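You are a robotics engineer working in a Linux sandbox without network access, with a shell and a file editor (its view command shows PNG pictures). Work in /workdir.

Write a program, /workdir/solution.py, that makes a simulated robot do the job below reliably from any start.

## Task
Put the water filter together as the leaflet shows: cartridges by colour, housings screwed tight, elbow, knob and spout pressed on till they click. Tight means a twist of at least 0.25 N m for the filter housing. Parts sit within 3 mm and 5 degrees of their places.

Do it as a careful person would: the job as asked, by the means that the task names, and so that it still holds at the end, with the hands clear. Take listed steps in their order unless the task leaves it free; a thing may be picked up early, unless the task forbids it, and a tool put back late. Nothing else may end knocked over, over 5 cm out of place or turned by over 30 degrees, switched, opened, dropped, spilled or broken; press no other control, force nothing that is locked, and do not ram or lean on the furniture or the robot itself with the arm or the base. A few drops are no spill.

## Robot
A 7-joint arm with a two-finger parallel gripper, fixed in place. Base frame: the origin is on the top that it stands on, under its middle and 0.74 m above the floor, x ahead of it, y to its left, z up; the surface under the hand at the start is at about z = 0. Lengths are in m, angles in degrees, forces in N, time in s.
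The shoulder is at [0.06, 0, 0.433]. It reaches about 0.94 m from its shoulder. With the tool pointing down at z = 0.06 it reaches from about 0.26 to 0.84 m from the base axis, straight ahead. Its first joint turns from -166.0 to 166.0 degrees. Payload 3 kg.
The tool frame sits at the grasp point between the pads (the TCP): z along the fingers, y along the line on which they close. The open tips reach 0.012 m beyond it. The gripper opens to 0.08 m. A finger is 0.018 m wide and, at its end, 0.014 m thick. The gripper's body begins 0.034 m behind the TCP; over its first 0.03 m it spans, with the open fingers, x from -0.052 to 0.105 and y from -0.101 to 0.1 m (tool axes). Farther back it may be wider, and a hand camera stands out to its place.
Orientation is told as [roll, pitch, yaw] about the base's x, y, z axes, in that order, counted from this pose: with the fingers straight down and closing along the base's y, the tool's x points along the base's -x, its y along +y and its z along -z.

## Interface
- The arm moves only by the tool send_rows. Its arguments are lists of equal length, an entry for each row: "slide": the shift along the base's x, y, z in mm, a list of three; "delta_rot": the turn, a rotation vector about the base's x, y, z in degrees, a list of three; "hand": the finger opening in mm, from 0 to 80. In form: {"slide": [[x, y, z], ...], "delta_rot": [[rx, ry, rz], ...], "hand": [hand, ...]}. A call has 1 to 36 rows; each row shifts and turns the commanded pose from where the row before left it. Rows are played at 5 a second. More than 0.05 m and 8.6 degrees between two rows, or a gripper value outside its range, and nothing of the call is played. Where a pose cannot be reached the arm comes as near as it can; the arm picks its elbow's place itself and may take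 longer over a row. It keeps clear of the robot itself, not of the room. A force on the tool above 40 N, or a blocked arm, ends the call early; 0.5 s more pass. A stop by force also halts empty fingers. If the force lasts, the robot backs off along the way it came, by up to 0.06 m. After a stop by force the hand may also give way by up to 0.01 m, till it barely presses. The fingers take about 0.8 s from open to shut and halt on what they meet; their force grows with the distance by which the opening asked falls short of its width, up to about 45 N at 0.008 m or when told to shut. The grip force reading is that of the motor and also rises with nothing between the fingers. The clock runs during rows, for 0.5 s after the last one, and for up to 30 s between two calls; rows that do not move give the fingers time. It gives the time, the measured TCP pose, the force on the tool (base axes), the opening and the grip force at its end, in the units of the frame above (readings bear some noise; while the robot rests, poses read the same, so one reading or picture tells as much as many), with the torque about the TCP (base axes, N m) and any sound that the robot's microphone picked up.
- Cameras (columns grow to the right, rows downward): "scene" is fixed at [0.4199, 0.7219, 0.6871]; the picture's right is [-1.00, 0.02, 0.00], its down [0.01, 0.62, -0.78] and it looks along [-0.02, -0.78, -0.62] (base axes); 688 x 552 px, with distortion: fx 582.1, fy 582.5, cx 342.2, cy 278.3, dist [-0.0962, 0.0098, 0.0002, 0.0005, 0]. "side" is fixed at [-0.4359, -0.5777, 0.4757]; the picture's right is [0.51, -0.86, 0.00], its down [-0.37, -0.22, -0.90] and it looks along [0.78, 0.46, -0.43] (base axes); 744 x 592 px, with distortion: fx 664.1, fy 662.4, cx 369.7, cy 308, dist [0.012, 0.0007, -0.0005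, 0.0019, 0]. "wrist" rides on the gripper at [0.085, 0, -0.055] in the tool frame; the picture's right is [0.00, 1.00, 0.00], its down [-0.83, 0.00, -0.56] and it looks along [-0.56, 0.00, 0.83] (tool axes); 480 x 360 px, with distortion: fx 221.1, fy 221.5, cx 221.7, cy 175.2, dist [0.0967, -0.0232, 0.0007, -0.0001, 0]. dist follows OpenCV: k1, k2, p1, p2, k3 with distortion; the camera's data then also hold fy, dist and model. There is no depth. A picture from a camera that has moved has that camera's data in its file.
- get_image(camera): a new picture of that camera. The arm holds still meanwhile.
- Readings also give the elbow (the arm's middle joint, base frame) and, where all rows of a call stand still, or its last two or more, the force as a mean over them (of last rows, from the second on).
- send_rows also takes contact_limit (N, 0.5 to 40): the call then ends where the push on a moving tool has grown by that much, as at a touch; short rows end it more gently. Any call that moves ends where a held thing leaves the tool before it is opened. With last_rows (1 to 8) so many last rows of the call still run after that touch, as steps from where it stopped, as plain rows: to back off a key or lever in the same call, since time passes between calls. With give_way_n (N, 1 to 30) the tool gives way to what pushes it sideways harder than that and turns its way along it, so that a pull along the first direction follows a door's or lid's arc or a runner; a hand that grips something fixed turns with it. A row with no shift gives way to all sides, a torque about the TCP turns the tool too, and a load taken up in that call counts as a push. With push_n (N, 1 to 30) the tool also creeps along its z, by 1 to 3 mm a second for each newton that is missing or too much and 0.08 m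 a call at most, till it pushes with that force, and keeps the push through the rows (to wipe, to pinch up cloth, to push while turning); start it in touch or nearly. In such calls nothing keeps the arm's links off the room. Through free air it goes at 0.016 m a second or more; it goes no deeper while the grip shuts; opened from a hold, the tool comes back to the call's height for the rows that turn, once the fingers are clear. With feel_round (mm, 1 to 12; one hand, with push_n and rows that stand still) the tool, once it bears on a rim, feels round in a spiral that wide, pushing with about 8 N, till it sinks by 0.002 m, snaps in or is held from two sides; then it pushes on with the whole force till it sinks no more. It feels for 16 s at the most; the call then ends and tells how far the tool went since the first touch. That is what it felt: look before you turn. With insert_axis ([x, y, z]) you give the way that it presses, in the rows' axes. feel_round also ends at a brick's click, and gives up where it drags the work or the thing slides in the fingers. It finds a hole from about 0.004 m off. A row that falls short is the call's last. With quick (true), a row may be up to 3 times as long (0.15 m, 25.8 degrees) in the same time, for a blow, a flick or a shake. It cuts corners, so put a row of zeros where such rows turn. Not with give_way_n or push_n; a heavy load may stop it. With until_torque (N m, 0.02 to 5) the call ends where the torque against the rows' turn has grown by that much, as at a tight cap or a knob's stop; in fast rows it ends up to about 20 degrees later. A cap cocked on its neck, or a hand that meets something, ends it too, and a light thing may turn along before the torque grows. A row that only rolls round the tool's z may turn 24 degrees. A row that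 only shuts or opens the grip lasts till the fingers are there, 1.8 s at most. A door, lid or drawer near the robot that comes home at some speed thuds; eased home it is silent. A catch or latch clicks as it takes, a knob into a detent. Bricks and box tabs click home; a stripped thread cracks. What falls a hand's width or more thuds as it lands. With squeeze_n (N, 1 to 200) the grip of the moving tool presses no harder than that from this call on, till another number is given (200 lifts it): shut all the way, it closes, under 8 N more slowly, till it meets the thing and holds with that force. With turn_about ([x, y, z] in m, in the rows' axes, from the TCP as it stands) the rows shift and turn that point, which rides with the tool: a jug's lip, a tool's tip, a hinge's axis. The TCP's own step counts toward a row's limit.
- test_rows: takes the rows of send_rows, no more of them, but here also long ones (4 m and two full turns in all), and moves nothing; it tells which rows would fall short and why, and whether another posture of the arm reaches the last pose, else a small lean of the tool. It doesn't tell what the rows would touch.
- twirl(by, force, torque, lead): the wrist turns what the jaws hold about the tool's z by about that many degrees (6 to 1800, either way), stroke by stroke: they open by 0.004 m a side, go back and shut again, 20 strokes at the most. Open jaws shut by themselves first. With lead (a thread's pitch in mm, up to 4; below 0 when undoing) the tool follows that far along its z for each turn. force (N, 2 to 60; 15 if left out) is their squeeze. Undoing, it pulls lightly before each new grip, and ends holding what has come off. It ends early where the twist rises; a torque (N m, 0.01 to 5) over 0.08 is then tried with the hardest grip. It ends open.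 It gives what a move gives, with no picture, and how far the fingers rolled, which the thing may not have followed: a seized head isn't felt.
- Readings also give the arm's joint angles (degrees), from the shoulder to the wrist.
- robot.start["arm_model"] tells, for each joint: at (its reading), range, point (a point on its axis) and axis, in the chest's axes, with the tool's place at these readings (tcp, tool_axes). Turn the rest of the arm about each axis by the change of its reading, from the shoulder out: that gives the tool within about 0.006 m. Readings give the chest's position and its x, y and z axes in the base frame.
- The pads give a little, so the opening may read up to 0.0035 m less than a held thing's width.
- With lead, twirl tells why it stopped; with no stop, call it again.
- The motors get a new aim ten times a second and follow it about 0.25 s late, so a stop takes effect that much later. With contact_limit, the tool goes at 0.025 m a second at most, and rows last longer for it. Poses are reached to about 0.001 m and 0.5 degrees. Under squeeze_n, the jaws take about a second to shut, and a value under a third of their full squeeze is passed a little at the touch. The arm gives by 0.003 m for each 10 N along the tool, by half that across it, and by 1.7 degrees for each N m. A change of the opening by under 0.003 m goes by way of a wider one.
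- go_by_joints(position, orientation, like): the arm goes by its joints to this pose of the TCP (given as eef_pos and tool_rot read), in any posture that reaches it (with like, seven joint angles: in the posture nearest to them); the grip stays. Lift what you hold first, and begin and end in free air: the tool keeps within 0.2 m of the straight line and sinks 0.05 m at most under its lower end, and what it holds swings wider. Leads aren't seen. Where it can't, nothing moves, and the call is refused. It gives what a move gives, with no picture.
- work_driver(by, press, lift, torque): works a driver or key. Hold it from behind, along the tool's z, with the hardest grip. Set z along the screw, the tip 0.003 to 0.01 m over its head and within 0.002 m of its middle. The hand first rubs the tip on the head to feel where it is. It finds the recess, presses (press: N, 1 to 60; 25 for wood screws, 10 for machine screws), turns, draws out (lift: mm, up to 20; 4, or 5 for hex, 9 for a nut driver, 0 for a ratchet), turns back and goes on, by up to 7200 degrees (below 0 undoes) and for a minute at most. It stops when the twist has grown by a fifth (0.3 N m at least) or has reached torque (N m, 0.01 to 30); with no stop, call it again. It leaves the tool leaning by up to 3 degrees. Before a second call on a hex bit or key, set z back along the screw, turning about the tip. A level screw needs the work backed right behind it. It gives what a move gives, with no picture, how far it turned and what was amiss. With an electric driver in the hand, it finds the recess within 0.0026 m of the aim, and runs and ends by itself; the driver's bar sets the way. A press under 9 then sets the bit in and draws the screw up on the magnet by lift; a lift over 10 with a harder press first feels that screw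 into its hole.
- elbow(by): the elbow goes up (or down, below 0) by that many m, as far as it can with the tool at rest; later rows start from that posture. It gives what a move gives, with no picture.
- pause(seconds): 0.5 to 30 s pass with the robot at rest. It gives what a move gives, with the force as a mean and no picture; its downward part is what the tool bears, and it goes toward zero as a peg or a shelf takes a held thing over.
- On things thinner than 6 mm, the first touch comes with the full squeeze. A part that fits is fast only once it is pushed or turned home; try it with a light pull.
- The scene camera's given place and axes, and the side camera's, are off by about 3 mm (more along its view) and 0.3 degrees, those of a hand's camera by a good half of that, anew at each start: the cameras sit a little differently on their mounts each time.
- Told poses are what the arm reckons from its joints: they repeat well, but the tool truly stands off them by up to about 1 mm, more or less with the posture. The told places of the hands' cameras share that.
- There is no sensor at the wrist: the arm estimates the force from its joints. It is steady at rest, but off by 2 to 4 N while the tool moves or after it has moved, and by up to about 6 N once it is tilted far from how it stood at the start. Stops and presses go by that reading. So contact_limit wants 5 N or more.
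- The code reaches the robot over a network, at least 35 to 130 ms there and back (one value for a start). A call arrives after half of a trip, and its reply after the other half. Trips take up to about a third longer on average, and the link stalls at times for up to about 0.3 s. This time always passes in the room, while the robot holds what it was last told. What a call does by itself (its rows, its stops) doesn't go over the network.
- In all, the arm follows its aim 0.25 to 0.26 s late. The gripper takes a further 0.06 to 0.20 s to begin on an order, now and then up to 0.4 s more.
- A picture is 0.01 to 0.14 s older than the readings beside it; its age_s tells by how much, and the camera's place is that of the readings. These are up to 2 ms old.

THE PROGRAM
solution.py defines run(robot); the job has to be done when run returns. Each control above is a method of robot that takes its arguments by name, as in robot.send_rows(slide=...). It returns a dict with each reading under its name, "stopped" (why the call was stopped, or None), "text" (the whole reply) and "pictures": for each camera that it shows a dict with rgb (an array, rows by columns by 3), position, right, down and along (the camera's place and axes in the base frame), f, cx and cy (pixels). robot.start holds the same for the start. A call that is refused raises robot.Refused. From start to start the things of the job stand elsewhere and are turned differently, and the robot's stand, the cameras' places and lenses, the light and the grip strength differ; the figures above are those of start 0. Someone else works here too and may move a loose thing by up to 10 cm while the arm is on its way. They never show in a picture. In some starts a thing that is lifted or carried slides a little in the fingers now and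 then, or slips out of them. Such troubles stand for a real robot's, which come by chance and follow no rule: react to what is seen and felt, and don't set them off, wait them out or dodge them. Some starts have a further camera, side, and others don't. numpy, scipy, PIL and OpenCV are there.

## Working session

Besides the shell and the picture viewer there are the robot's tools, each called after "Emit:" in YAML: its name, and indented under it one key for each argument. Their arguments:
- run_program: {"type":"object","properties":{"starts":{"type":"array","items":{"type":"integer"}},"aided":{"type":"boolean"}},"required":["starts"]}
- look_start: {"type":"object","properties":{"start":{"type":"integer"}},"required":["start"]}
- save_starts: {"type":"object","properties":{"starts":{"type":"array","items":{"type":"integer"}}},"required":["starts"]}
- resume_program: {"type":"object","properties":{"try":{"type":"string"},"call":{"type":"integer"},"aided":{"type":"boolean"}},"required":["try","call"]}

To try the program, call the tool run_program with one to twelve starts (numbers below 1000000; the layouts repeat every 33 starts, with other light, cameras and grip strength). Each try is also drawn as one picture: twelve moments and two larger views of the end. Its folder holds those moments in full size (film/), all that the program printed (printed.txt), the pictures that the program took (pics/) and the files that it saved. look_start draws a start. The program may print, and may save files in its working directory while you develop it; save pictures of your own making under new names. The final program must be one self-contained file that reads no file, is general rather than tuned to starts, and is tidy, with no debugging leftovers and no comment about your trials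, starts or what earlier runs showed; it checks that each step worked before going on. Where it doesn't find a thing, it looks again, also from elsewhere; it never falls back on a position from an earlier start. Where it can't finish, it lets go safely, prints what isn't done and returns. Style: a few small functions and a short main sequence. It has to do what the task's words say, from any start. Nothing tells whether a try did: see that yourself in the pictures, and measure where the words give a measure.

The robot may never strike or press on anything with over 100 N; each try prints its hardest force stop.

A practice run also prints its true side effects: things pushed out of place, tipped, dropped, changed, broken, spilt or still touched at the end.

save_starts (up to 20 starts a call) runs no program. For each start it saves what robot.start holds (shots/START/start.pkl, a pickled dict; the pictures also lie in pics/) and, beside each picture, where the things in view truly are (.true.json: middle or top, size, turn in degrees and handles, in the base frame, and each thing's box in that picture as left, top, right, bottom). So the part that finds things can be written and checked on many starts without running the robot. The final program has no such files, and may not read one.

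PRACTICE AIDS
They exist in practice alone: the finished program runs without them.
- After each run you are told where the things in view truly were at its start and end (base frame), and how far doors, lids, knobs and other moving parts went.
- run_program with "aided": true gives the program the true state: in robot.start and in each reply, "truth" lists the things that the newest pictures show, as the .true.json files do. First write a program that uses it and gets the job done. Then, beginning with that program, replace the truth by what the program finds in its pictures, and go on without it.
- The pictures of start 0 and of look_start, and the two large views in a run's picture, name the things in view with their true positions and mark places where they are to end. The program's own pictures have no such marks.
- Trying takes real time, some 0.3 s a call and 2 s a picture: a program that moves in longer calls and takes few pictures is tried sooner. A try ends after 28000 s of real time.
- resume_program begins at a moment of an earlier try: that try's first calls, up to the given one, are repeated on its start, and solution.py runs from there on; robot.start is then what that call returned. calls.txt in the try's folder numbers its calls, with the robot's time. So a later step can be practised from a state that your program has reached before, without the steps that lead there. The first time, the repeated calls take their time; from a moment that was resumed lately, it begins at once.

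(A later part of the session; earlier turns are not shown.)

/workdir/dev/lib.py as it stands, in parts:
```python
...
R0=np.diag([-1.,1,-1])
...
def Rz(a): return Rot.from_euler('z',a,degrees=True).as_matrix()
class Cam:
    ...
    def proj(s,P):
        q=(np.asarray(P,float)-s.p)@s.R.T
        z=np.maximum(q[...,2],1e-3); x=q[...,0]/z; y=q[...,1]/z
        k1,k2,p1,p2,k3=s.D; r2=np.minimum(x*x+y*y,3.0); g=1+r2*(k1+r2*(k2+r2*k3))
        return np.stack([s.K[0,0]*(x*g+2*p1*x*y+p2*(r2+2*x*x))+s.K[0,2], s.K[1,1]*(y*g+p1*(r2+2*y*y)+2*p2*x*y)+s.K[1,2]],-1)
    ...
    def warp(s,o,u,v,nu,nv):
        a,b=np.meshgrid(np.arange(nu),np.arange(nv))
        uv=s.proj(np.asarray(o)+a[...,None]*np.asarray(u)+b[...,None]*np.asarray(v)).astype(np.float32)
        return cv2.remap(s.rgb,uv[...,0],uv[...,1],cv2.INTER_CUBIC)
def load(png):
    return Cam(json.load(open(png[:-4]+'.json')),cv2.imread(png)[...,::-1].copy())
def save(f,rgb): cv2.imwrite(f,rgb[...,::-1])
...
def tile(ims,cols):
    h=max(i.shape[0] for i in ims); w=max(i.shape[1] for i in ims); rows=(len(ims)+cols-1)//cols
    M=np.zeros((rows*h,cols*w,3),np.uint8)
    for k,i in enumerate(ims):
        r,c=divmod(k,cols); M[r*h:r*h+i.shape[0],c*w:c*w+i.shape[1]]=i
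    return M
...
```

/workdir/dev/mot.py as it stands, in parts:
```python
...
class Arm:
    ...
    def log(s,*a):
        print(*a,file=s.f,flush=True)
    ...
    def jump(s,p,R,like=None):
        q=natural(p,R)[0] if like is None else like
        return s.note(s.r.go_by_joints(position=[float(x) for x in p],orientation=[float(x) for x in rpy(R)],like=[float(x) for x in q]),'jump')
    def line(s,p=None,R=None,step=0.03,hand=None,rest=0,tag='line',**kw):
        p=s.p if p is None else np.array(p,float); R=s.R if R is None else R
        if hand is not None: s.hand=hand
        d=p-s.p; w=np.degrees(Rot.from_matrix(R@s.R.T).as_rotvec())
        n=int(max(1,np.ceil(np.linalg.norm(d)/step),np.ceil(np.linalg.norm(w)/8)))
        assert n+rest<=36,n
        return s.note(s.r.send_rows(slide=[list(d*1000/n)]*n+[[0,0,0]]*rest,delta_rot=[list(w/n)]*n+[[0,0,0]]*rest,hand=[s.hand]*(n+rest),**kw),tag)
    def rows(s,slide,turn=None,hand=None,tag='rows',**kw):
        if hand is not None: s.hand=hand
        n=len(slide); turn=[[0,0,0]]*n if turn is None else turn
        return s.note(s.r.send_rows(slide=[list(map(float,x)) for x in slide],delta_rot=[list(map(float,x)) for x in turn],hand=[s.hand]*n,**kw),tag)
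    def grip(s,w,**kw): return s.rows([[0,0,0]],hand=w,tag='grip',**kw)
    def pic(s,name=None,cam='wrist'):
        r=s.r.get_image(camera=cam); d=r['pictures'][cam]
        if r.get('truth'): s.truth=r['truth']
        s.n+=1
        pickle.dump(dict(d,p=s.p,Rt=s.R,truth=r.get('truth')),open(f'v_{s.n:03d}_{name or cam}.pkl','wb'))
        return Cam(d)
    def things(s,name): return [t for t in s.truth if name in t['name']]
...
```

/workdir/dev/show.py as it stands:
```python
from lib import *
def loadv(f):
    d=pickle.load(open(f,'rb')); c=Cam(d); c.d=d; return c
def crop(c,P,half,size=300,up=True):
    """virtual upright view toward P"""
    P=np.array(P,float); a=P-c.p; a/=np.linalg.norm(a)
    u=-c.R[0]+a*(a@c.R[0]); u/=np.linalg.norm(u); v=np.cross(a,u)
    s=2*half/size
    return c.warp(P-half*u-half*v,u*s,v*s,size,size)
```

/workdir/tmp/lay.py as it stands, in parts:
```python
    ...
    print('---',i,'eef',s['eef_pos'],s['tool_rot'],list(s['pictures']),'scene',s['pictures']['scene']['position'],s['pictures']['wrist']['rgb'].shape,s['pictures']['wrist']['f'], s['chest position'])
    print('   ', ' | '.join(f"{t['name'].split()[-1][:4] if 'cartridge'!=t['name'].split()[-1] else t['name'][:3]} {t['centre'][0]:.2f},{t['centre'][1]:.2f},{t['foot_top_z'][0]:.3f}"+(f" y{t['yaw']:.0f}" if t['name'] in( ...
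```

View /workdir/tmp/a.png

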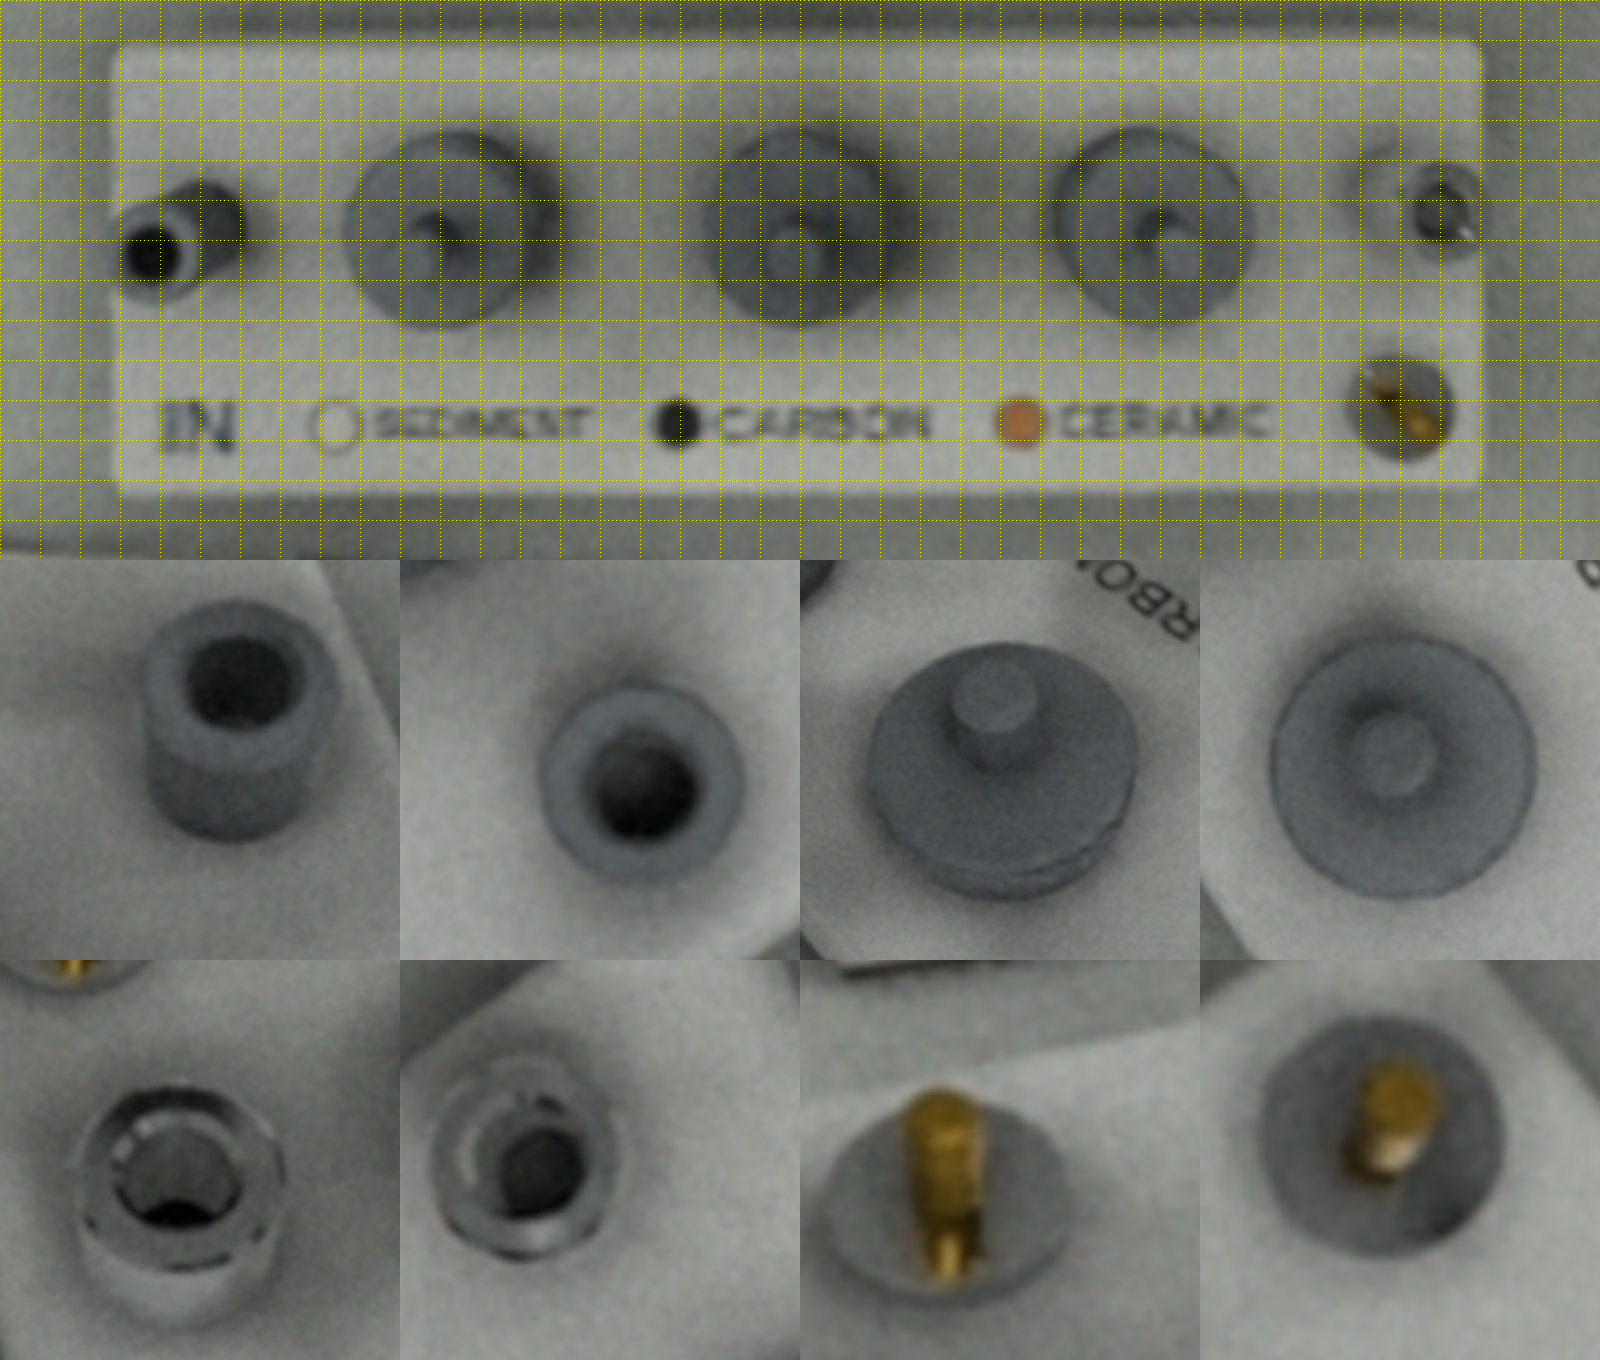

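```bash
cd /workdir/dev; cat > meas.py <<'E'
from show import *
from scipy.optimize import least_squares
from scipy.ndimage import map_coordinates
import copy
def fixcam(c,e):
    d=copy.copy(c); d.p=c.p+c.R.T@e[:3]; d.R=Rot.from_rotvec(e[3:]).as_matrix().T@c.R; return d
def circle(c,C,r,part,n=40,Rm=np.eye(3)):
    a=np.linspace(0,2*np.pi,n,endpoint=False)
    rad=np.c_[np.cos(a),np.sin(a),0*a]@Rm.T
    P=C+r*rad; v=c.p-P; v/=np.linalg.norm(v,axis=1,keepdims=True); f=(v*rad).sum(1)
    m={'all':f>-2,'near':f>0.1,'far':f<-0.02}[part]
    return a[m]
def cpts(C,r,a,Rm=np.eye(3)): return C+r*np.c_[np.cos(a),np.sin(a),0*a]@Rm.T
def edges(c,uv,nrm,reach,sign=0):
    if not hasattr(c,'f32'): c.f32=cv2.GaussianBlur(c.rgb.astype(np.float32),(0,0),0.6)
    s=np.arange(-reach-.5,reach+.51,.25)
    Q=(uv[:,None]+nrm[:,None]*s[None,:,None]).astype(np.float32)
    I=cv2.remap(c.f32,Q[...,0],Q[...,1],cv2.INTER_CUBIC)
    G=I[:,4:]-I[:,:-4]; g=np.linalg.norm(G,axis=2) if sign==0 else np.maximum(sign*G.sum(2)/1.7,0); s=s[2:-2]
    k=np.clip(g.argmax(1),1,len(s)-2); i=np.arange(len(uv))
    a,b,d=g[i,k-1],g[i,k],g[i,k+1]; off=np.clip(.5*(a-d)/np.minimum(a-2*b+d,-1e-6),-1,1)
    ok=(g.argmax(1)==k)&(uv[:,0]>6)&(uv[:,0]<474)&(uv[:,1]>6)&(uv[:,1]<354)
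    return s[k]+off*.25,b*ok
def fit(V,model,x0,reaches=(4,3,2,2,1.5,1.5),e0=None,freecam=True,maxd=.2,thr=6,prior=None):
    names=list(x0); x=np.r_[np.zeros(6) if e0 is None else e0,[x0[k] for k in names]]
    for reach in reaches:
        M=model(dict(zip(names,x[6:]))); obs=[]
        for c in V:
            cc=fixcam(c,x[:6])
            for j,(C,r,part,sign,*Rm) in enumerate(M):
                Rm=Rm[0] if Rm else np.eye(3)
                if np.linalg.norm(C-c.p)>maxd: continue
                a=circle(cc,C,r,part,Rm=Rm)
                if len(a)==0: continue
                uv=cc.proj(cpts(C,r,a,Rm)); t=cc.proj(cpts(C,r,a+.01,Rm))-uv; n=np.c_[t[:,1],-t[:,0]]; n/=np.linalg.norm(n,axis=1,keepdims=True)
                n*=np.sign(((cc.proj(cpts(C,r*1.01,a,Rm))-uv)*n).sum(1))[:,None]
                s,g=edges(c,uv,n,reach,sign); c.f32=c.f32
                ok=(g>thr)&~((uv[:,1]>232)&((uv[:,0]<160)|(uv[:,0]>290)))
                if ok.sum()>3: obs.append((c,j,a[ok],(uv+n*s[:,None])[ok],n[ok],np.minimum(g[ok]/20,1)))
        def res(x):
            M=model(dict(zip(names,x[6:]))); cams={id(c):fixcam(c,x[:6]) for c in V}
            r=[((cams[id(c)].proj(cpts(M[j][0],M[j][1],a,*M[j][4:]))-uv)*n).sum(1)*w for c,j,a,uv,n,w in obs]
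            e=x[:6]-(0 if e0 is None else e0)
            return np.concatenate(r+[e/np.array([.002]*3+[.003]*3)*(0.5 if freecam else 1000),(x[6:]-[x0[k] for k in names])*10])
        o=least_squares(res,x,loss='cauchy',f_scale=.4,x_scale=1e-3,max_nfev=12); x=o.x
    print('n',len(o.fun),'med',np.median(np.abs(o.fun)),'cam',np.round(x[:3]*1000,2),np.round(np.degrees(x[3:6]),2))
    X=dict(zip(names,x[6:])); print({k:round(float(v*1000),2) for k,v in X.items()})
    return x[:6],X
def overlay(c,e,M,P,half,size=400):
    cc=fixcam(c,e); im=crop(cc,P,half,size).copy()
    P=np.array(P,float); a=P-cc.p; D=np.linalg.norm(a); a/=D
    u=-cc.R[0]+a*(a@cc.R[0]); u/=np.linalg.norm(u); v=np.cross(a,u)
    for C,r,part,sign,*Rm in M:
        Rm=Rm[0] if Rm else np.eye(3)
        q=cpts(C,r,circle(cc,C,r,part,60,Rm),Rm)-cc.p; q=q*(D/(q@a))[:,None]
        for x,y in zip(q@u,q@v): cv2.circle(im,(int(round((x+half)/half/2*size)),int(round((y+half)/half/2*size))),1,(255,0,0),-1)
    return im
E
cat > m1.py <<'E'
from meas import *
fs=sorted(glob.glob('/workdir/runs/004_start1/v_*base*.pkl'));V=[loadv(f) for f in fs]
def mk(X):
    c=np.array([X['x'],X['y'],0]);B=Rz(np.degrees(X['yaw'])); return lambda x,y,z:c+B@[x,y,z]
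def m0(X):
    W=mk(dict(x=.4,y=-.191,yaw=np.radians(46)))
    return [(W(X['ox'],X['oy'],X['zt']),.006,'all',0),(W(X['kx'],X['ky'],X['zt']),.006,'all',1)]
e,X=fit(V,m0,dict(ox=.055,oy=-.0355,kx=-.0305,ky=-.0355,zt=.03),reaches=(8,6,4,3,2),freecam=False)
def model(X):
    W=mk(X);zt=X['zt'];M=[(W(X['ox'],X['oy'],zt),X['rd'],'all',0),(W(X['ox']-X['pitch'],X['oy'],zt),X['rd'],'all',1)]
    for k in(-1,0,1):
        M+=[(W(k*X['pitch'],.014,X['zb']),X['rb'],'far',1),(W(k*X['pitch'],.014,zt),X['rb0'],'near',1),(W(k*X['pitch'],.014,X['zn']),X['rn'],'all',0)]
    M+=[(W(X['ix'],X['iy'],X['zi']),X['ri'],'far',1),(W(X['ix'],X['iy'],X['zi']),X['rih'],'all',1),(W(X['ix'],X['iy'],zt),X['ri'],'near',1)]
    M+=[(W(X['sx'],X['sy'],X['zs']),X['rs'],'all',0),(W(X['sx'],X['sy'],X['zs']),X['rsh'],'all',0)]
    M+=[(W(X['vx'],X['vy'],X['zd']),X['rv'],'far',1),(W(X['vx'],X['vy'],X['zv']),X['rvs'],'far',0)]
    return M
x0=dict(x=.4,y=-.191,yaw=np.radians(46),zt=X['zt'],ox=X['ox'],oy=X['oy'],rd=.006,pitch=.086,zb=.046,rb=.023,rb0=.023,zn=.064,rn=.0065,ix=-.148,iy=.014,zi=.058,ri=.011,rih=.0065,sx=.148,sy=.022,zs=.052,rs=.0115,rsh=.007,vx=.148,vy=-.03,zd=.033,rv=.013,zv=.052,rvs=.004)
e,X=fit(V,model,x0,reaches=(6,5,4,3,3,2,2,1.5,1.5))
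pickle.dump((e,X),open('m1.pkl','wb'))
W=mk(X);M=model(X)
save('/workdir/tmp/a.png',tile([overlay(V[k],e,M,W(x,y,.045),h,350) for k,x,y,h in ((0,-.148,.015,.025),(2,-.148,.015,.025),(9,0,.015,.035),(4,0,.015,.035),(16,.148,.02,.025),(13,.148,.02,.025),(16,.148,-.03,.02),(18,.148,-.03,.02))],4))
E
time python3 m1.py
```

```text
n 784 med 0.5269942725156966 cam [-0.  0.  0.] [-0. -0. -0.]
{'ox': 54.76, 'oy': -36.7, 'kx': -31.12, 'ky': -37.03, 'zt': 31.12}
n 4146 med 0.2489602932131032 cam [-0.31  0.43 -0.66] [-0.19 -0.08  0.06]
{'x': 399.13, 'y': -191.22, 'yaw': 807.1, 'zt': 32.03, 'ox': 55.55, 'oy': -38.07, 'rd': 6.33, 'pitch': 85.95, 'zb': 45.34, 'rb': 23.0, 'rb0': 22.4, 'zn': 61.69, 'rn': 6.47, 'ix': -149.91, 'iy': 12.01, 'zi': 52.43, 'ri': 11.99, 'rih': 6.49, 'sx': 150.26, 'sy': 19.86, 'zs': 51.85, 'rs': 11.97, 'rsh': 6.24, 'vx': 150.19, 'vy': -34.34, 'zd': 34.99, 'rv': 12.79, 'zv': 46.71, 'rvs': 3.52}
real	0m27.046s
user	0m35.607s
sys	0m0.140s
```

View /workdir/tmp/a.png

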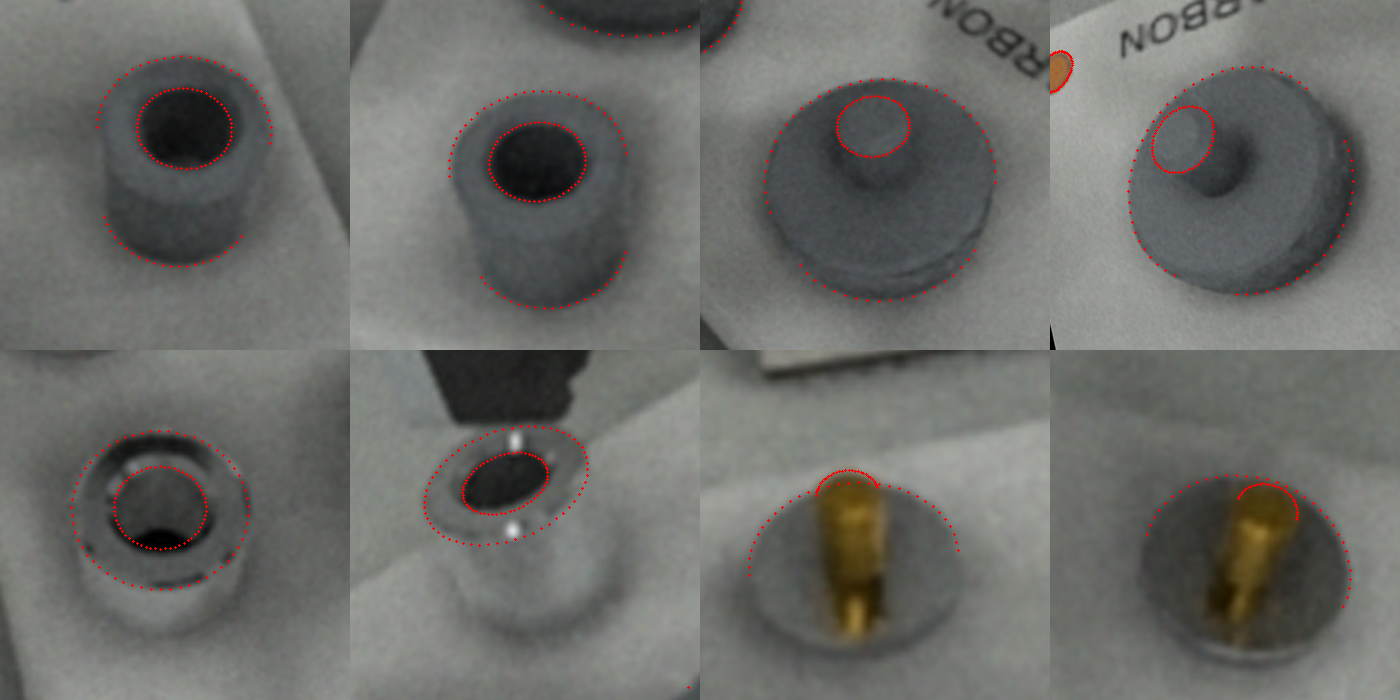

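```bash
cd /workdir/dev; cat > m2.py <<'E'
from meas import *
e,X=pickle.load(open('m1.pkl','rb'))
L=lambda n:[fixcam(loadv(f),e) for f in sorted(glob.glob(f'/workdir/runs/004_start1/v_*{n}*.pkl'))]
ims=[crop(c,[-.044,-.472,.018],.035,300) for c in L('elbow')]+[crop(c,[.27,-.12,.014],.025,300) for c in L('screen')]+[crop(c,[.247,-.393,.012],.025,300) for c in L('stopper')[:1]]
B=Rz(-138);c=np.array([.097,-.289,0])
m=[]
for v,z in zip(L('mat'),(.008,.02)):
    im=v.warp(c+B@[-.06,.16,z],B@[0,-.000357,0],B@[.000357,0,0],900,620)[:,::-1].copy()
    im=cv2.convertScaleAbs(im,alpha=1.8)
    for k in range(3,900,28): im[::5,k]=(255,255,0)
    for k in range(0,620,28): im[k,::5]=(255,255,0)
    m.append(im)
save('/workdir/tmp/a.png',np.vstack([tile(ims,6),tile(m,2)]))
E
python3 m2.py
```

```text
(no output)
```

View /workdir/tmp/a.png

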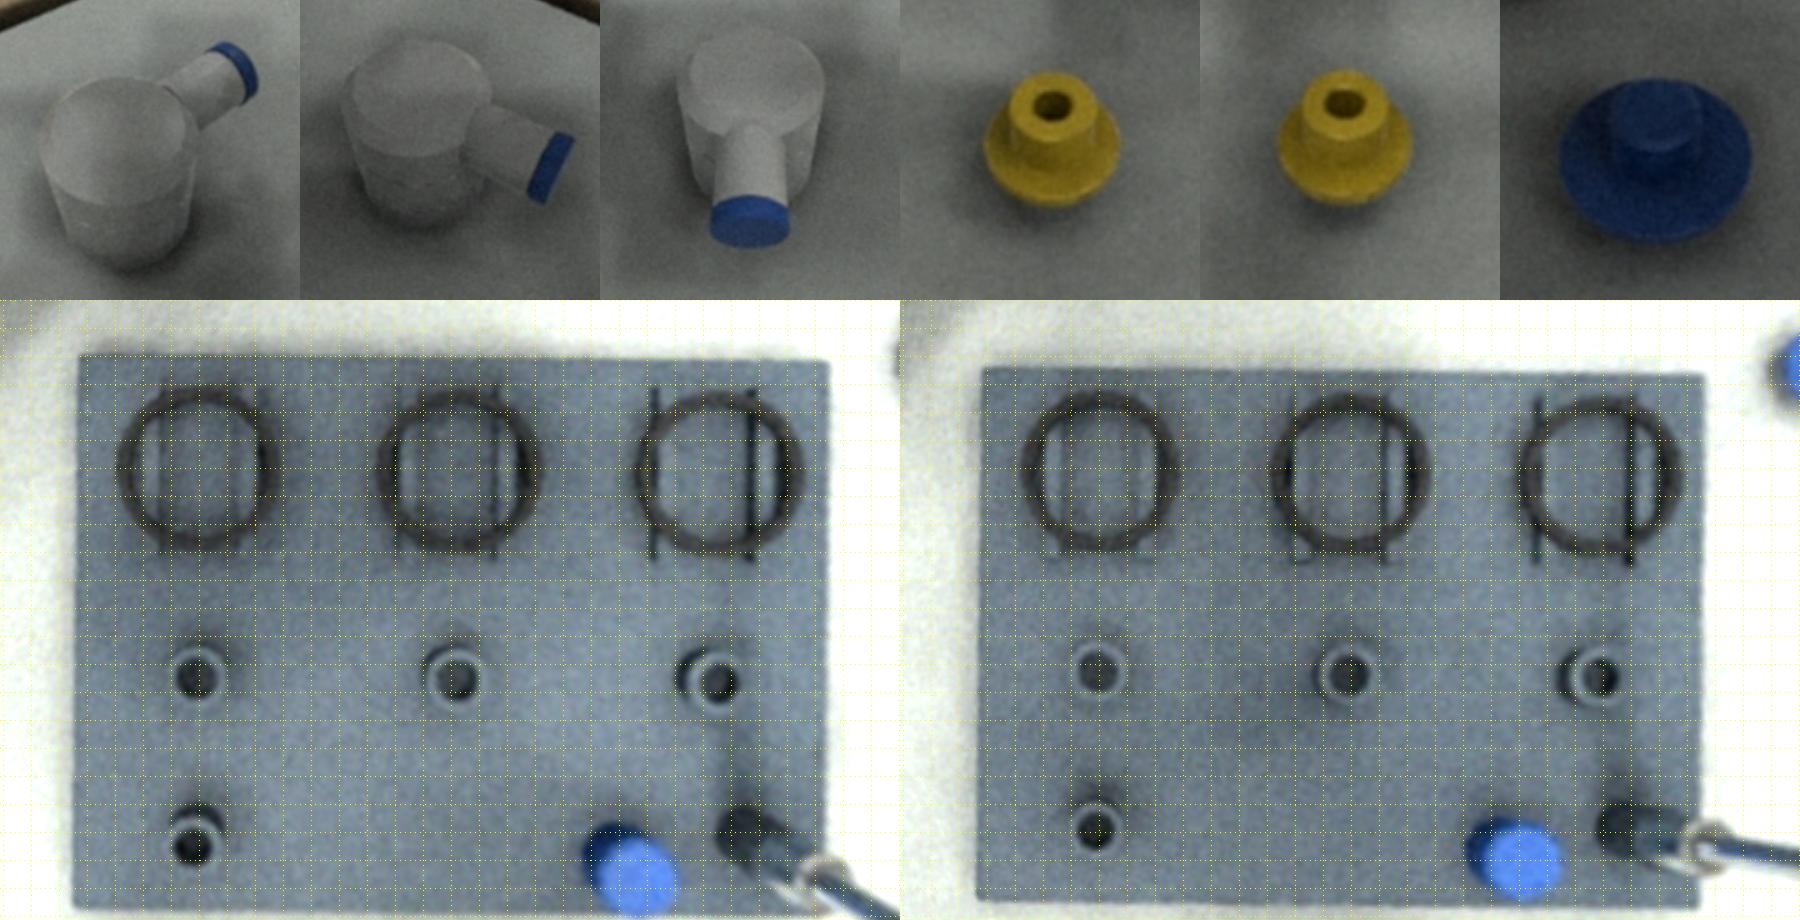

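```bash
cd /workdir; cat > dev/aid.py <<'E'
from mot import *
def down(yaw): return Rz(yaw)@R0
def az(p): return np.degrees(np.arctan2(p[1],p[0]-.06))
def setup(robot):
    A=Arm(robot); A.pic('s','scene')
    b=A.things('filter base')[0]; c=np.array([.3991,-.1912,0]); B=Rz(46.24)
    A.W=lambda x,y,z:c+B@[x,y,z]
    return A
def over(A,p,R,z=.26):
    A.line([*A.p[:2],max(z,A.p[2])],step=.04,tag='up'); A.jump([p[0],p[1],z],R)
def exact(A,p,R=None,**kw):
    A.line(p,R,**kw)
    if np.linalg.norm(A.p-p)>.0004 and not A.last['stopped']: A.line(p,R,tag='fix')
def report(A,name):
    A.pic('s','scene')
    for t in A.things(name): A.log('   TRUE',t)
E
cat > solution.py <<'E'
import sys; sys.path.insert(0,'/workdir/dev')
from aid import *
def run(robot):
    A=setup(robot); W=A.W
    seals=[t['centre'] for t in A.things('seal')]
    for k,(s,w) in enumerate(zip(seals[::-1],(55,52,None))):
        R=down(-48 if k<2 else -138+180-180)
        if k==2: R=down(-48)
        A.hand=70
        over(A,s,R); exact(A,[s[0],s[1],.06],R); A.pic('pre')
        exact(A,[s[0],s[1],.0245],R)
        if w: A.rows([[0,0,0]]*4,hand=w)
        else: A.grip(0,squeeze_n=2)
        A.line([s[0],s[1],.07],R); A.pic('held'); report(A,'seal')
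        t=W(.086*(k-1),.014,0); R=down(-44)
        over(A,t,R,.2); exact(A,t+[0,0,.08],R); A.pic('above'); 
        A.line(t+[0,0,.0465],R,contact_limit=6,tag='put'); A.pic('put')
        A.rows([[0,0,0]]*3,hand=66,squeeze_n=200); A.line(t+[0,0,.1],R); A.pic('after'); report(A,'seal')
    for k,n in enumerate(('white','black','orange')):
        s=A.things(n)[0]['centre']; R=down(az(s)); A.hand=75
        over(A,s,R); exact(A,[s[0],s[1],.13],R); A.pic('pre')
        exact(A,[s[0],s[1],.08],R); A.grip(0,squeeze_n=25)
        A.line([s[0],s[1],.26],R); A.pic('held')
        t=W(.086*(k-1),.014,0); R=down(-44)
        over(A,t,R); exact(A,t+[0,0,.155],R); A.pic('above'); report(A,n)
        A.line(t+[0,0,.118],R,contact_limit=8,tag='put'); A.pic('put')
        A.rows([[0,0,0]]*3,hand=60); A.line(t+[0,0,.18],R); A.pic('after'); report(A,n)
    for k,s in enumerate([t['centre'] for t in A.things('stopper')]):
        R=down(az(s)); A.hand=50
        over(A,s,R); exact(A,[s[0],s[1],.06],R); A.pic('pre')
        exact(A,[s[0],s[1],(.028,.028,.019)[k]],R); A.grip(0,squeeze_n=20)
        A.line([s[0],s[1],.26],R); A.pic('held')
        t=W(.086*(k-1),.014,0); R=down(-44)
        over(A,t,R); exact(A,t+[0,0,.18],R); A.pic('above')
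        A.line(t+[0,0,.14],R,contact_limit=8,tag='put'); A.pic('put')
        A.rows([[0,0,0]]*3,hand=50); A.line(t+[0,0,.20],R); A.pic('after'); report(A,'stopper')
E
```

```text
(no output)
```

Emit:
run_program:
  starts: [1]
  aided: true

```text
start 1: the program ran to its end; ended at 190 s after 189 calls; force stops 4, the hardest at 40 N; side effects: none; picture: runs/005_start1/film.png
truly, at the start (base frame, m): filter base middle [0.4, -0.191, 0.032], turned 46.0 degrees; housing seal middle [0.037, -0.222, 0.018], turned -138.0 degrees; white sediment cartridge middle [0.608, -0.033, 0.048], turned 156.0 degrees; cartridge stopper middle [0.247, -0.393, 0.012], turned -5.0 degrees; housing seal middle [0.097, -0.289, 0.018], turned -138.0 degrees; black carbon cartridge middle [0.633, 0.058, 0.048], turned -162.0 degrees; cartridge stopper middle [0.246, -0.573, 0.012], turned 1.0 degrees; housing seal middle [0.156, -0.357, 0.018], turned -138.0 degrees; orange ceramic cartridge middle [0.376, 0.097, 0.048], turned -55.0 degrees; cartridge stopper middle [0.017, -0.558, 0.012], turned -143.0 degrees; inlet screen middle [0.27, -0.12, 0.014], turned -92.0 degrees; filter housing middle [0.429, 0.255, 0.065], turned -166.0 degrees; filter housing middle [0.528, 0.112, 0.065], turned -107.0 degrees; filter housing middle [0.711, 0.015, 0.065], turned 128.0 degrees; inlet elbow middle [-0.044, -0.472, 0.018], turned 50.0 degrees; swan neck spout middle [0.099, -0.428, 0.102], turned 131.0 degrees
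truly, at the end (base frame, m): filter base middle [0.4, -0.191, 0.032], turned 46.0 degrees; housing seal middle [0.036, -0.223, 0.018], turned -139.0 degrees; white sediment cartridge middle [0.33, -0.243, 0.096], turned 116.0 degrees; cartridge stopper middle [0.329, -0.243, 0.146], turned 15.0 degrees; housing seal middle [0.097, -0.288, 0.018], turned -142.0 degrees; black carbon cartridge middle [0.389, -0.182, 0.096], turned 148.0 degrees; cartridge stopper middle [0.389, -0.181, 0.146], turned 29.0 degrees; housing seal middle [0.156, -0.357, 0.018], turned -138.0 degrees; orange ceramic cartridge middle [0.448, -0.119, 0.096], turned -117.0 degrees; cartridge stopper middle [0.448, -0.119, 0.146], turned -92.0 degrees; inlet screen middle [0.27, -0.12, 0.014], turned -92.0 degrees; filter housing middle [0.429, 0.255, 0.065], turned -166.0 degrees; filter housing middle [0.528, 0.112, 0.065], turned -107.0 degrees; filter housing middle [0.711, 0.015, 0.065], turned 128.0 degrees; inlet elbow middle [-0.044, -0.472, 0.018], turned 50.0 degrees; swan neck spout middle [0.102, -0.432, 0.102], turned 126.0 degrees
```

```bash
cd /workdir; grep -v TRUE runs/005_start1/log.txt | sed -n '2,16p;28,38p' | cut -c1-330; echo; grep -E "^(put|grip)" runs/005_start1/log.txt | tail -12| cut -c1-330; cat > dev/sheet.py <<'E'
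import sys
from show import *
run,pat=sys.argv[1],sys.argv[2]; import re
cols=int(sys.argv[3]) if len(sys.argv)>3 else 4; sc=float(sys.argv[4]) if len(sys.argv)>4 else 1
ims=[]
for f in sorted(glob.glob(f'/workdir/runs/{run}*/v_*.pkl')):
    if re.search(pat,f.split('/')[-1]):
        im=loadv(f).rgb
        if im.shape[0]==360: im=im[::-1,::-1]
        im=cv2.resize(cv2.convertScaleAbs(im,alpha=1.3),(int(480*sc),int(360*sc)),interpolation=cv2.INTER_AREA if sc<1 else cv2.INTER_CUBIC)
        cv2.putText(im,f.split('/')[-1][2:-4],(4,14),0,.5,(255,255,0),1); ims.append(im)
save('/workdir/tmp/a.png',tile(ims,cols))
E
cd dev; python3 sheet.py 005 'v_0(0[2-9]|1[0-9]|2[01])_(pre|held|put)' 3 0.9
```

```text
up t 1.0 p [0.0063, -0.4276, 0.3399] [0.0, 0.0, 0.0] F [0.2, 0.0, 0.1] T [0.0, -0.01, 0.03] w 0.0701 0.1 q [-96, -12, 0, 147, 0, 45, -97] ['mean force: [0.05, -0.05, 0.22]', "joints allow a turn about the tool's z of: [220.0, -120.0]"]
jump t 3.4 p [0.1562, -0.3571, 0.2599] [-0.2, 0.0, -48.0] F [-0.2, -1.8, -0.5] T [0.24, -0.15, -0.05] w 0.0701 0.2 q [-73, -11, -1, 161, 0, 29, -26] []
line t 5.0 p [0.1563, -0.3582, 0.1515] [-0.5, -0.1, -47.9] F [0.9, -0.3, 2.3] T [-0.23, 0.21, 0.05] w 0.0701 0.0 q [-72, 11, -2, 160, 0, 8, -27] ["joints allow a turn about the tool's z of: [190.0, -230.0]", 'stops so far: 1, the hardest at 40 N', 'stopped in row 6: the force on the tool passed its limit at 40 N (the readings ar
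line t 6.0 p [0.1592, -0.3631, 0.1475] [-3.2, -1.8, -47.9] F [1.0, 0.5, 3.6] T [-0.34, 0.18, -0.01] w 0.0701 0.2 q [-65, 13, -8, 160, -2, 3, -23] ["joints allow a turn about the tool's z of: [190.0, -230.0]", 'stops so far: 2, the hardest at 40 N', 'stopped in row 3: the force on the tool passed its limit at 40 N (the readings a
rows t 7.5 p [0.1595, -0.3627, 0.1485] [-2.6, -1.4, -47.9] F [0.5, 0.7, 3.8] T [-0.44, 0.02, -0.06] w 0.055 0.0 q [-66, 13, -7, 160, -1, 4, -24] ['mean force: [0.53, 0.47, 3.67]', "joints allow a turn about the tool's z of: [190.0, -230.0]", 'stops so far: 2, the hardest at 40 N']
line t 8.4 p [0.1616, -0.3657, 0.1467] [-4.3, -2.2, -47.8] F [0.7, 1.3, 4.3] T [-0.34, 0.21, 0.02] w 0.055 0.0 q [-61, 14, -11, 160, -3, 2, -22] ["joints allow a turn about the tool's z of: [190.0, -230.0]", 'stops so far: 3, the hardest at 40 N', 'stopped in row 2: the force on the tool passed its limit at 40 N (the readings ar
up t 9.4 p [0.1609, -0.3653, 0.1997] [-3.6, -2.5, -47.7] F [0.3, -0.2, -1.1] T [-0.12, -0.05, -0.3] w 0.055 0.1 q [-60, 1, -14, 162, -7, 12, -20] ["joints allow a turn about the tool's z of: [140.0, -190.0]", 'stops so far: 3, the hardest at 40 N']
jump t 10.9 p [0.3299, -0.2433, 0.2002] [-0.2, -0.1, -43.9] F [-0.4, -1.5, 0.5] T [0.21, -0.31, -0.02] w 0.055 0.1 q [-42, 0, 0, 162, 0, 17, 2] ['stops so far: 3, the hardest at 40 N']
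line t 12.4 p [0.3294, -0.244, 0.0793] [0.2, 0.4, -43.9] F [0.6, -0.4, 0.1] T [-0.13, -0.02, -0.11] w 0.055 0.1 q [-43, 27, 0, 156, -1, -3, 2] ["joints allow a turn about the tool's z of: [170.0, -270.0]", 'stops so far: 3, the hardest at 40 N']
fix t 13.2 p [0.3291, -0.2439, 0.0805] [0.0, -0.3, -43.9] F [1.3, -0.7, -0.2] T [0.02, -0.01, -0.17] w 0.055 0.1 q [-42, 27, 0, 156, -1, -4, 3] ["joints allow a turn about the tool's z of: [170.0, -270.0]", 'stops so far: 3, the hardest at 40 N']
put t 15.1 p [0.3292, -0.2438, 0.0462] [0.0, -0.2, -44.4] F [0.9, 0.8, -1.0] T [-0.16, 0.04, 0.05] w 0.055 0.1 q [-42, 35, 0, 153, -1, -8, 3] ["joints allow a turn about the tool's z of: [180.0, -280.0]", 'stops so far: 3, the hardest at 40 N']
rows t 16.5 p [0.3292, -0.2438, 0.0467] [0.0, -0.2, -44.4] F [0.3, 0.8, -1.6] T [-0.15, 0.06, 0.02] w 0.066 0.2 q [-42, 34, 0, 153, -1, -8, 3] ['mean force: [0.45, 0.75, -1.69]', "joints allow a turn about the tool's z of: [180.0, -280.0]", 'stops so far: 3, the hardest at 40 N']
line t 17.4 p [0.3296, -0.2432, 0.0999] [-0.2, 0.2, -43.9] F [0.5, 0.1, -0.4] T [-0.16, 0.13, -0.04] w 0.066 0.0 q [-41, 22, 0, 158, -1, 0, 3] ["joints allow a turn about the tool's z of: [170.0, -270.0]", 'stops so far: 3, the hardest at 40 N']
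up t 19.1 p [0.33, -0.243, 0.26] [-0.2, 0.2, -43.9] F [0.5, -0.1, -0.8] T [-0.05, -0.07, -0.1] w 0.0701 0.0 q [-41, -12, 0, 162, 0, 30, 2] ["joints allow a turn about the tool's z of: [120.0, -250.0]", 'stops so far: 3, the hardest at 40 N']
jump t 21.8 p [0.0966, -0.2885, 0.2595] [0.2, -0.2, -48.0] F [1.6, -1.7, 1.2] T [0.13, 0.03, -0.07] w 0.0701 0.1 q [-109, -30, 36, 173, 31, 35, -55] ['stops so far: 3, the hardest at 40 N']
line t 41.9 p [0.3886, -0.1817, 0.1002] [0.0, 0.1, -44.1] F [-0.4, 0.5, -0.2] T [-0.27, -0.1, -0.18] w 0.066 0.1 q [-31, 23, 0, 155, -7, 0, 20] ["joints allow a turn about the tool's z of: [150.0, -280.0]", 'stops so far: 3, the hardest at 40 N']
up t 43.4 p [0.3888, -0.181, 0.2606] [0.1, -0.1, -44.1] F [-0.7, -0.2, -1.0] T [-0.09, -0.21, 0.1] w 0.0701 0.1 q [-35, -10, 6, 160, 2, 29, 13] ["joints allow a turn about the tool's z of: [110.0, -230.0]", 'stops so far: 3, the hardest at 40 N']
jump t 47.9 p [0.0367, -0.2224, 0.2601] [0.2, -0.2, -47.9] F [1.0, -0.2, -0.6] T [0.0, -0.05, 0.02] w 0.0701 0.0 q [16, 15, -122, 157, -155, -32, 100] ['stops so far: 3, the hardest at 40 N']
line t 50.4 p [0.0371, -0.2219, 0.0599] [-0.1, 0.3, -47.9] F [0.0, -0.9, 0.8] T [0.01, -0.04, -0.13] w 0.0701 0.2 q [-124, 32, 10, 154, -137, 8, 70] ["joints allow a turn about the tool's z of: [80.0, -10.0]", 'stops so far: 3, the hardest at 40 N']
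line t 51.3 p [0.0371, -0.2209, 0.0244] [-0.1, -0.1, -48.2] F [-1.1, -0.7, 1.3] T [-0.11, 0.02, -0.02] w 0.0701 0.0 q [-127, 40, 13, 150, -142, 13, 73] ["joints allow a turn about the tool's z of: [0.0, -10.0]", 'stops so far: 3, the hardest at 40 N']
fix t 52.1 p [0.0364, -0.2221, 0.0243] [-0.1, -0.1, -48.2] F [-1.3, -0.2, 0.5] T [-0.14, -0.1, 0.0] w 0.0701 0.2 q [-127, 40, 12, 150, -141, 13, 72] ["joints allow a turn about the tool's z of: [0.0, -10.0]", 'stops so far: 3, the hardest at 40 N']
grip t 54.4 p [0.0364, -0.222, 0.0243] [-0.1, -0.1, -48.2] F [-1.1, -0.7, 0.7] T [-0.12, -0.12, -0.07] w 0.0484 1.7 q [-127, 40, 12, 150, -141, 13, 72] ['mean force: [-1.17, -0.48, 0.61]', "joints allow a turn about the tool's z of: [0.0, -10.0]", 'stops so far: 3, the hardest at 40 N']
line t 55.6 p [0.0371, -0.2228, 0.0682] [-0.3, -0.2, -47.8] F [0.4, -0.5, -0.3] T [0.06, -0.01, -0.1] w 0.031 0.1 q [-124, 30, 10, 155, -137, 8, 69] ["joints allow a turn about the tool's z of: [80.0, -30.0]", 'stops so far: 3, the hardest at 40 N', 'stopped in row 2: the held thing left the tool; the commanded pose is now the m
up t 57.9 p [0.0379, -0.2229, 0.2006] [-0.2, -0.3, -48.1] F [0.1, -1.4, -1.6] T [-0.01, -0.14, -0.12] w 0.0 15.7 q [-32, 9, -72, 158, -153, -20, 98] ["joints allow a turn about the tool's z of: [50.0, -320.0]", 'stops so far: 3, the hardest at 40 N']
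jump t 62.2 p [0.4486, -0.1195, 0.1995] [0.0, -0.1, -44.2] F [1.1, -1.4, 0.2] T [-0.06, -0.09, -0.01] w 0.0 15.9 q [-17, 5, 0, 155, 0, 19, 27] ['stops so far: 3, the hardest at 40 N']
line t 63.5 p [0.4484, -0.1195, 0.0799] [0.0, 0.0, -43.8] F [-1.1, 0.3, 0.9] T [-0.1, 0.0, -0.01] w 0.0 15.4 q [-17, 29, 0, 149, 0, 1, 26] ["joints allow a turn about the tool's z of: [140.0, -290.0]", 'stops so far: 3, the hardest at 40 N']

grip t 75.9 p [0.6078, -0.0328, 0.0793] [0.0, 0.3, -3.5] F [0.4, 0.7, 0.1] T [-0.13, 0.03, -0.02] w 0.0391 26.5 q [-3, 39, 0, 122, 0, 18, 0] ['mean force: [0.53, 0.87, 0.18]', "joints allow a turn about the tool's z of: [160.0, -250.0]", 'stops so far: 3, the hardest at 40 N']
put t 84.8 p [0.3305, -0.2436, 0.1274] [0.1, 0.0, -43.7] F [0.2, 0.7, 0.7] T [-0.17, 0.15, 0.06] w 0.039 27.0 q [-41, 16, 0, 159, 2, 3, 0] ["joints allow a turn about the tool's z of: [170.0, -260.0]", 'stops so far: 3, the hardest at 40 N', "stopped in row 2: the force on the tool changed by as much as was asked; the commanded 
grip t 96.6 p [0.6321, 0.058, 0.0796] [0.0, -0.1, 5.7] F [0.6, -0.3, 0.6] T [0.07, -0.09, -0.02] w 0.0389 26.8 q [5, 41, 0, 117, 0, 21, 0] ['mean force: [0.63, -0.54, 0.68]', "joints allow a turn about the tool's z of: [160.0, -250.0]", 'stops so far: 3, the hardest at 40 N']
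put t 105.3 p [0.3895, -0.1814, 0.1275] [0.1, -0.1, -44.4] F [-3.8, 0.2, 8.0] T [-0.15, -0.11, -0.02] w 0.0389 26.3 q [-28, 17, 0, 157, 1, 4, 14] ["joints allow a turn about the tool's z of: [150.0, -270.0]", 'stops so far: 3, the hardest at 40 N', "stopped in row 2: the force on the tool changed by as much as was asked; the com
grip t 116.0 p [0.3763, 0.097, 0.0799] [0.0, -0.2, 17.2] F [0.5, -0.9, 1.3] T [0.03, -0.03, 0.04] w 0.0389 27.1 q [17, 26, 0, 161, -1, -8, 1] ['mean force: [0.56, -0.67, 1.08]', "joints allow a turn about the tool's z of: [190.0, -280.0]", 'stops so far: 3, the hardest at 40 N']
put t 125.0 p [0.4486, -0.1194, 0.1278] [0.3, 0.0, -43.9] F [-0.2, -0.1, 1.3] T [0.02, -0.38, -0.02] w 0.0389 26.9 q [-16, 19, 0, 152, 2, 7, 25] ["joints allow a turn about the tool's z of: [140.0, -290.0]", 'stops so far: 3, the hardest at 40 N', "stopped in row 2: the force on the tool changed by as much as was asked; the comm
grip t 136.8 p [0.2469, -0.3936, 0.0281] [0.1, 0.0, -64.9] F [0.7, -0.8, -0.4] T [-0.08, -0.09, 0.06] w 0.0132 17.8 q [-64, 40, 0, 139, 2, 0, -1] ['mean force: [0.64, -0.89, -0.19]', "joints allow a turn about the tool's z of: [170.0, -260.0]", 'stops so far: 3, the hardest at 40 N']
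put t 144.9 p [0.3297, -0.2434, 0.1619] [0.2, -0.3, -44.4] F [-1.0, -0.1, -1.1] T [-0.08, -0.49, -0.05] w 0.0132 17.5 q [-41, 8, 0, 161, 1, 9, 1] ["joints allow a turn about the tool's z of: [160.0, -260.0]", 'stops so far: 3, the hardest at 40 N', "stopped in row 2: the force on the tool changed by as much as was asked; the com
grip t 157.2 p [0.2463, -0.5732, 0.0284] [-0.2, 0.2, -72.0] F [0.3, -0.5, 0.0] T [-0.19, 0.04, -0.15] w 0.013 17.5 q [-70, 51, -1, 107, 3, 21, -1] ['mean force: [-0.16, -0.32, 0.32]', "joints allow a turn about the tool's z of: [150.0, -250.0]", 'stops so far: 3, the hardest at 40 N']
put t 165.7 p [0.3892, -0.1818, 0.1624] [0.1, 0.2, -43.8] F [1.1, 0.1, 1.2] T [0.02, -0.02, -0.16] w 0.013 17.9 q [-29, 9, 0, 159, 0, 11, 14] ["joints allow a turn about the tool's z of: [150.0, -270.0]", 'stops so far: 3, the hardest at 40 N', "stopped in row 2: the force on the tool changed by as much as was asked; the command
grip t 177.9 p [0.017, -0.5575, 0.0187] [-0.3, -0.2, -94.4] F [0.2, -0.9, 0.1] T [0.06, -0.04, 0.01] w 0.031 17.7 q [-92, 49, -1, 115, 2, 14, -1] ['mean force: [0.17, -0.77, 0.09]', "joints allow a turn about the tool's z of: [160.0, -250.0]", 'stops so far: 3, the hardest at 40 N']
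put t 187.5 p [0.448, -0.1193, 0.1565] [0.3, 0.2, -44.1] F [0.3, 0.5, 0.5] T [-0.01, -0.03, -0.17] w 0.031 18.0 q [-19, 13, 2, 153, 0, 12, 27] ["joints allow a turn about the tool's z of: [140.0, -280.0]", 'stops so far: 4, the hardest at 40 N', 'stopped in row 2: the force on the tool passed its limit at 40 N (the readings are 
```

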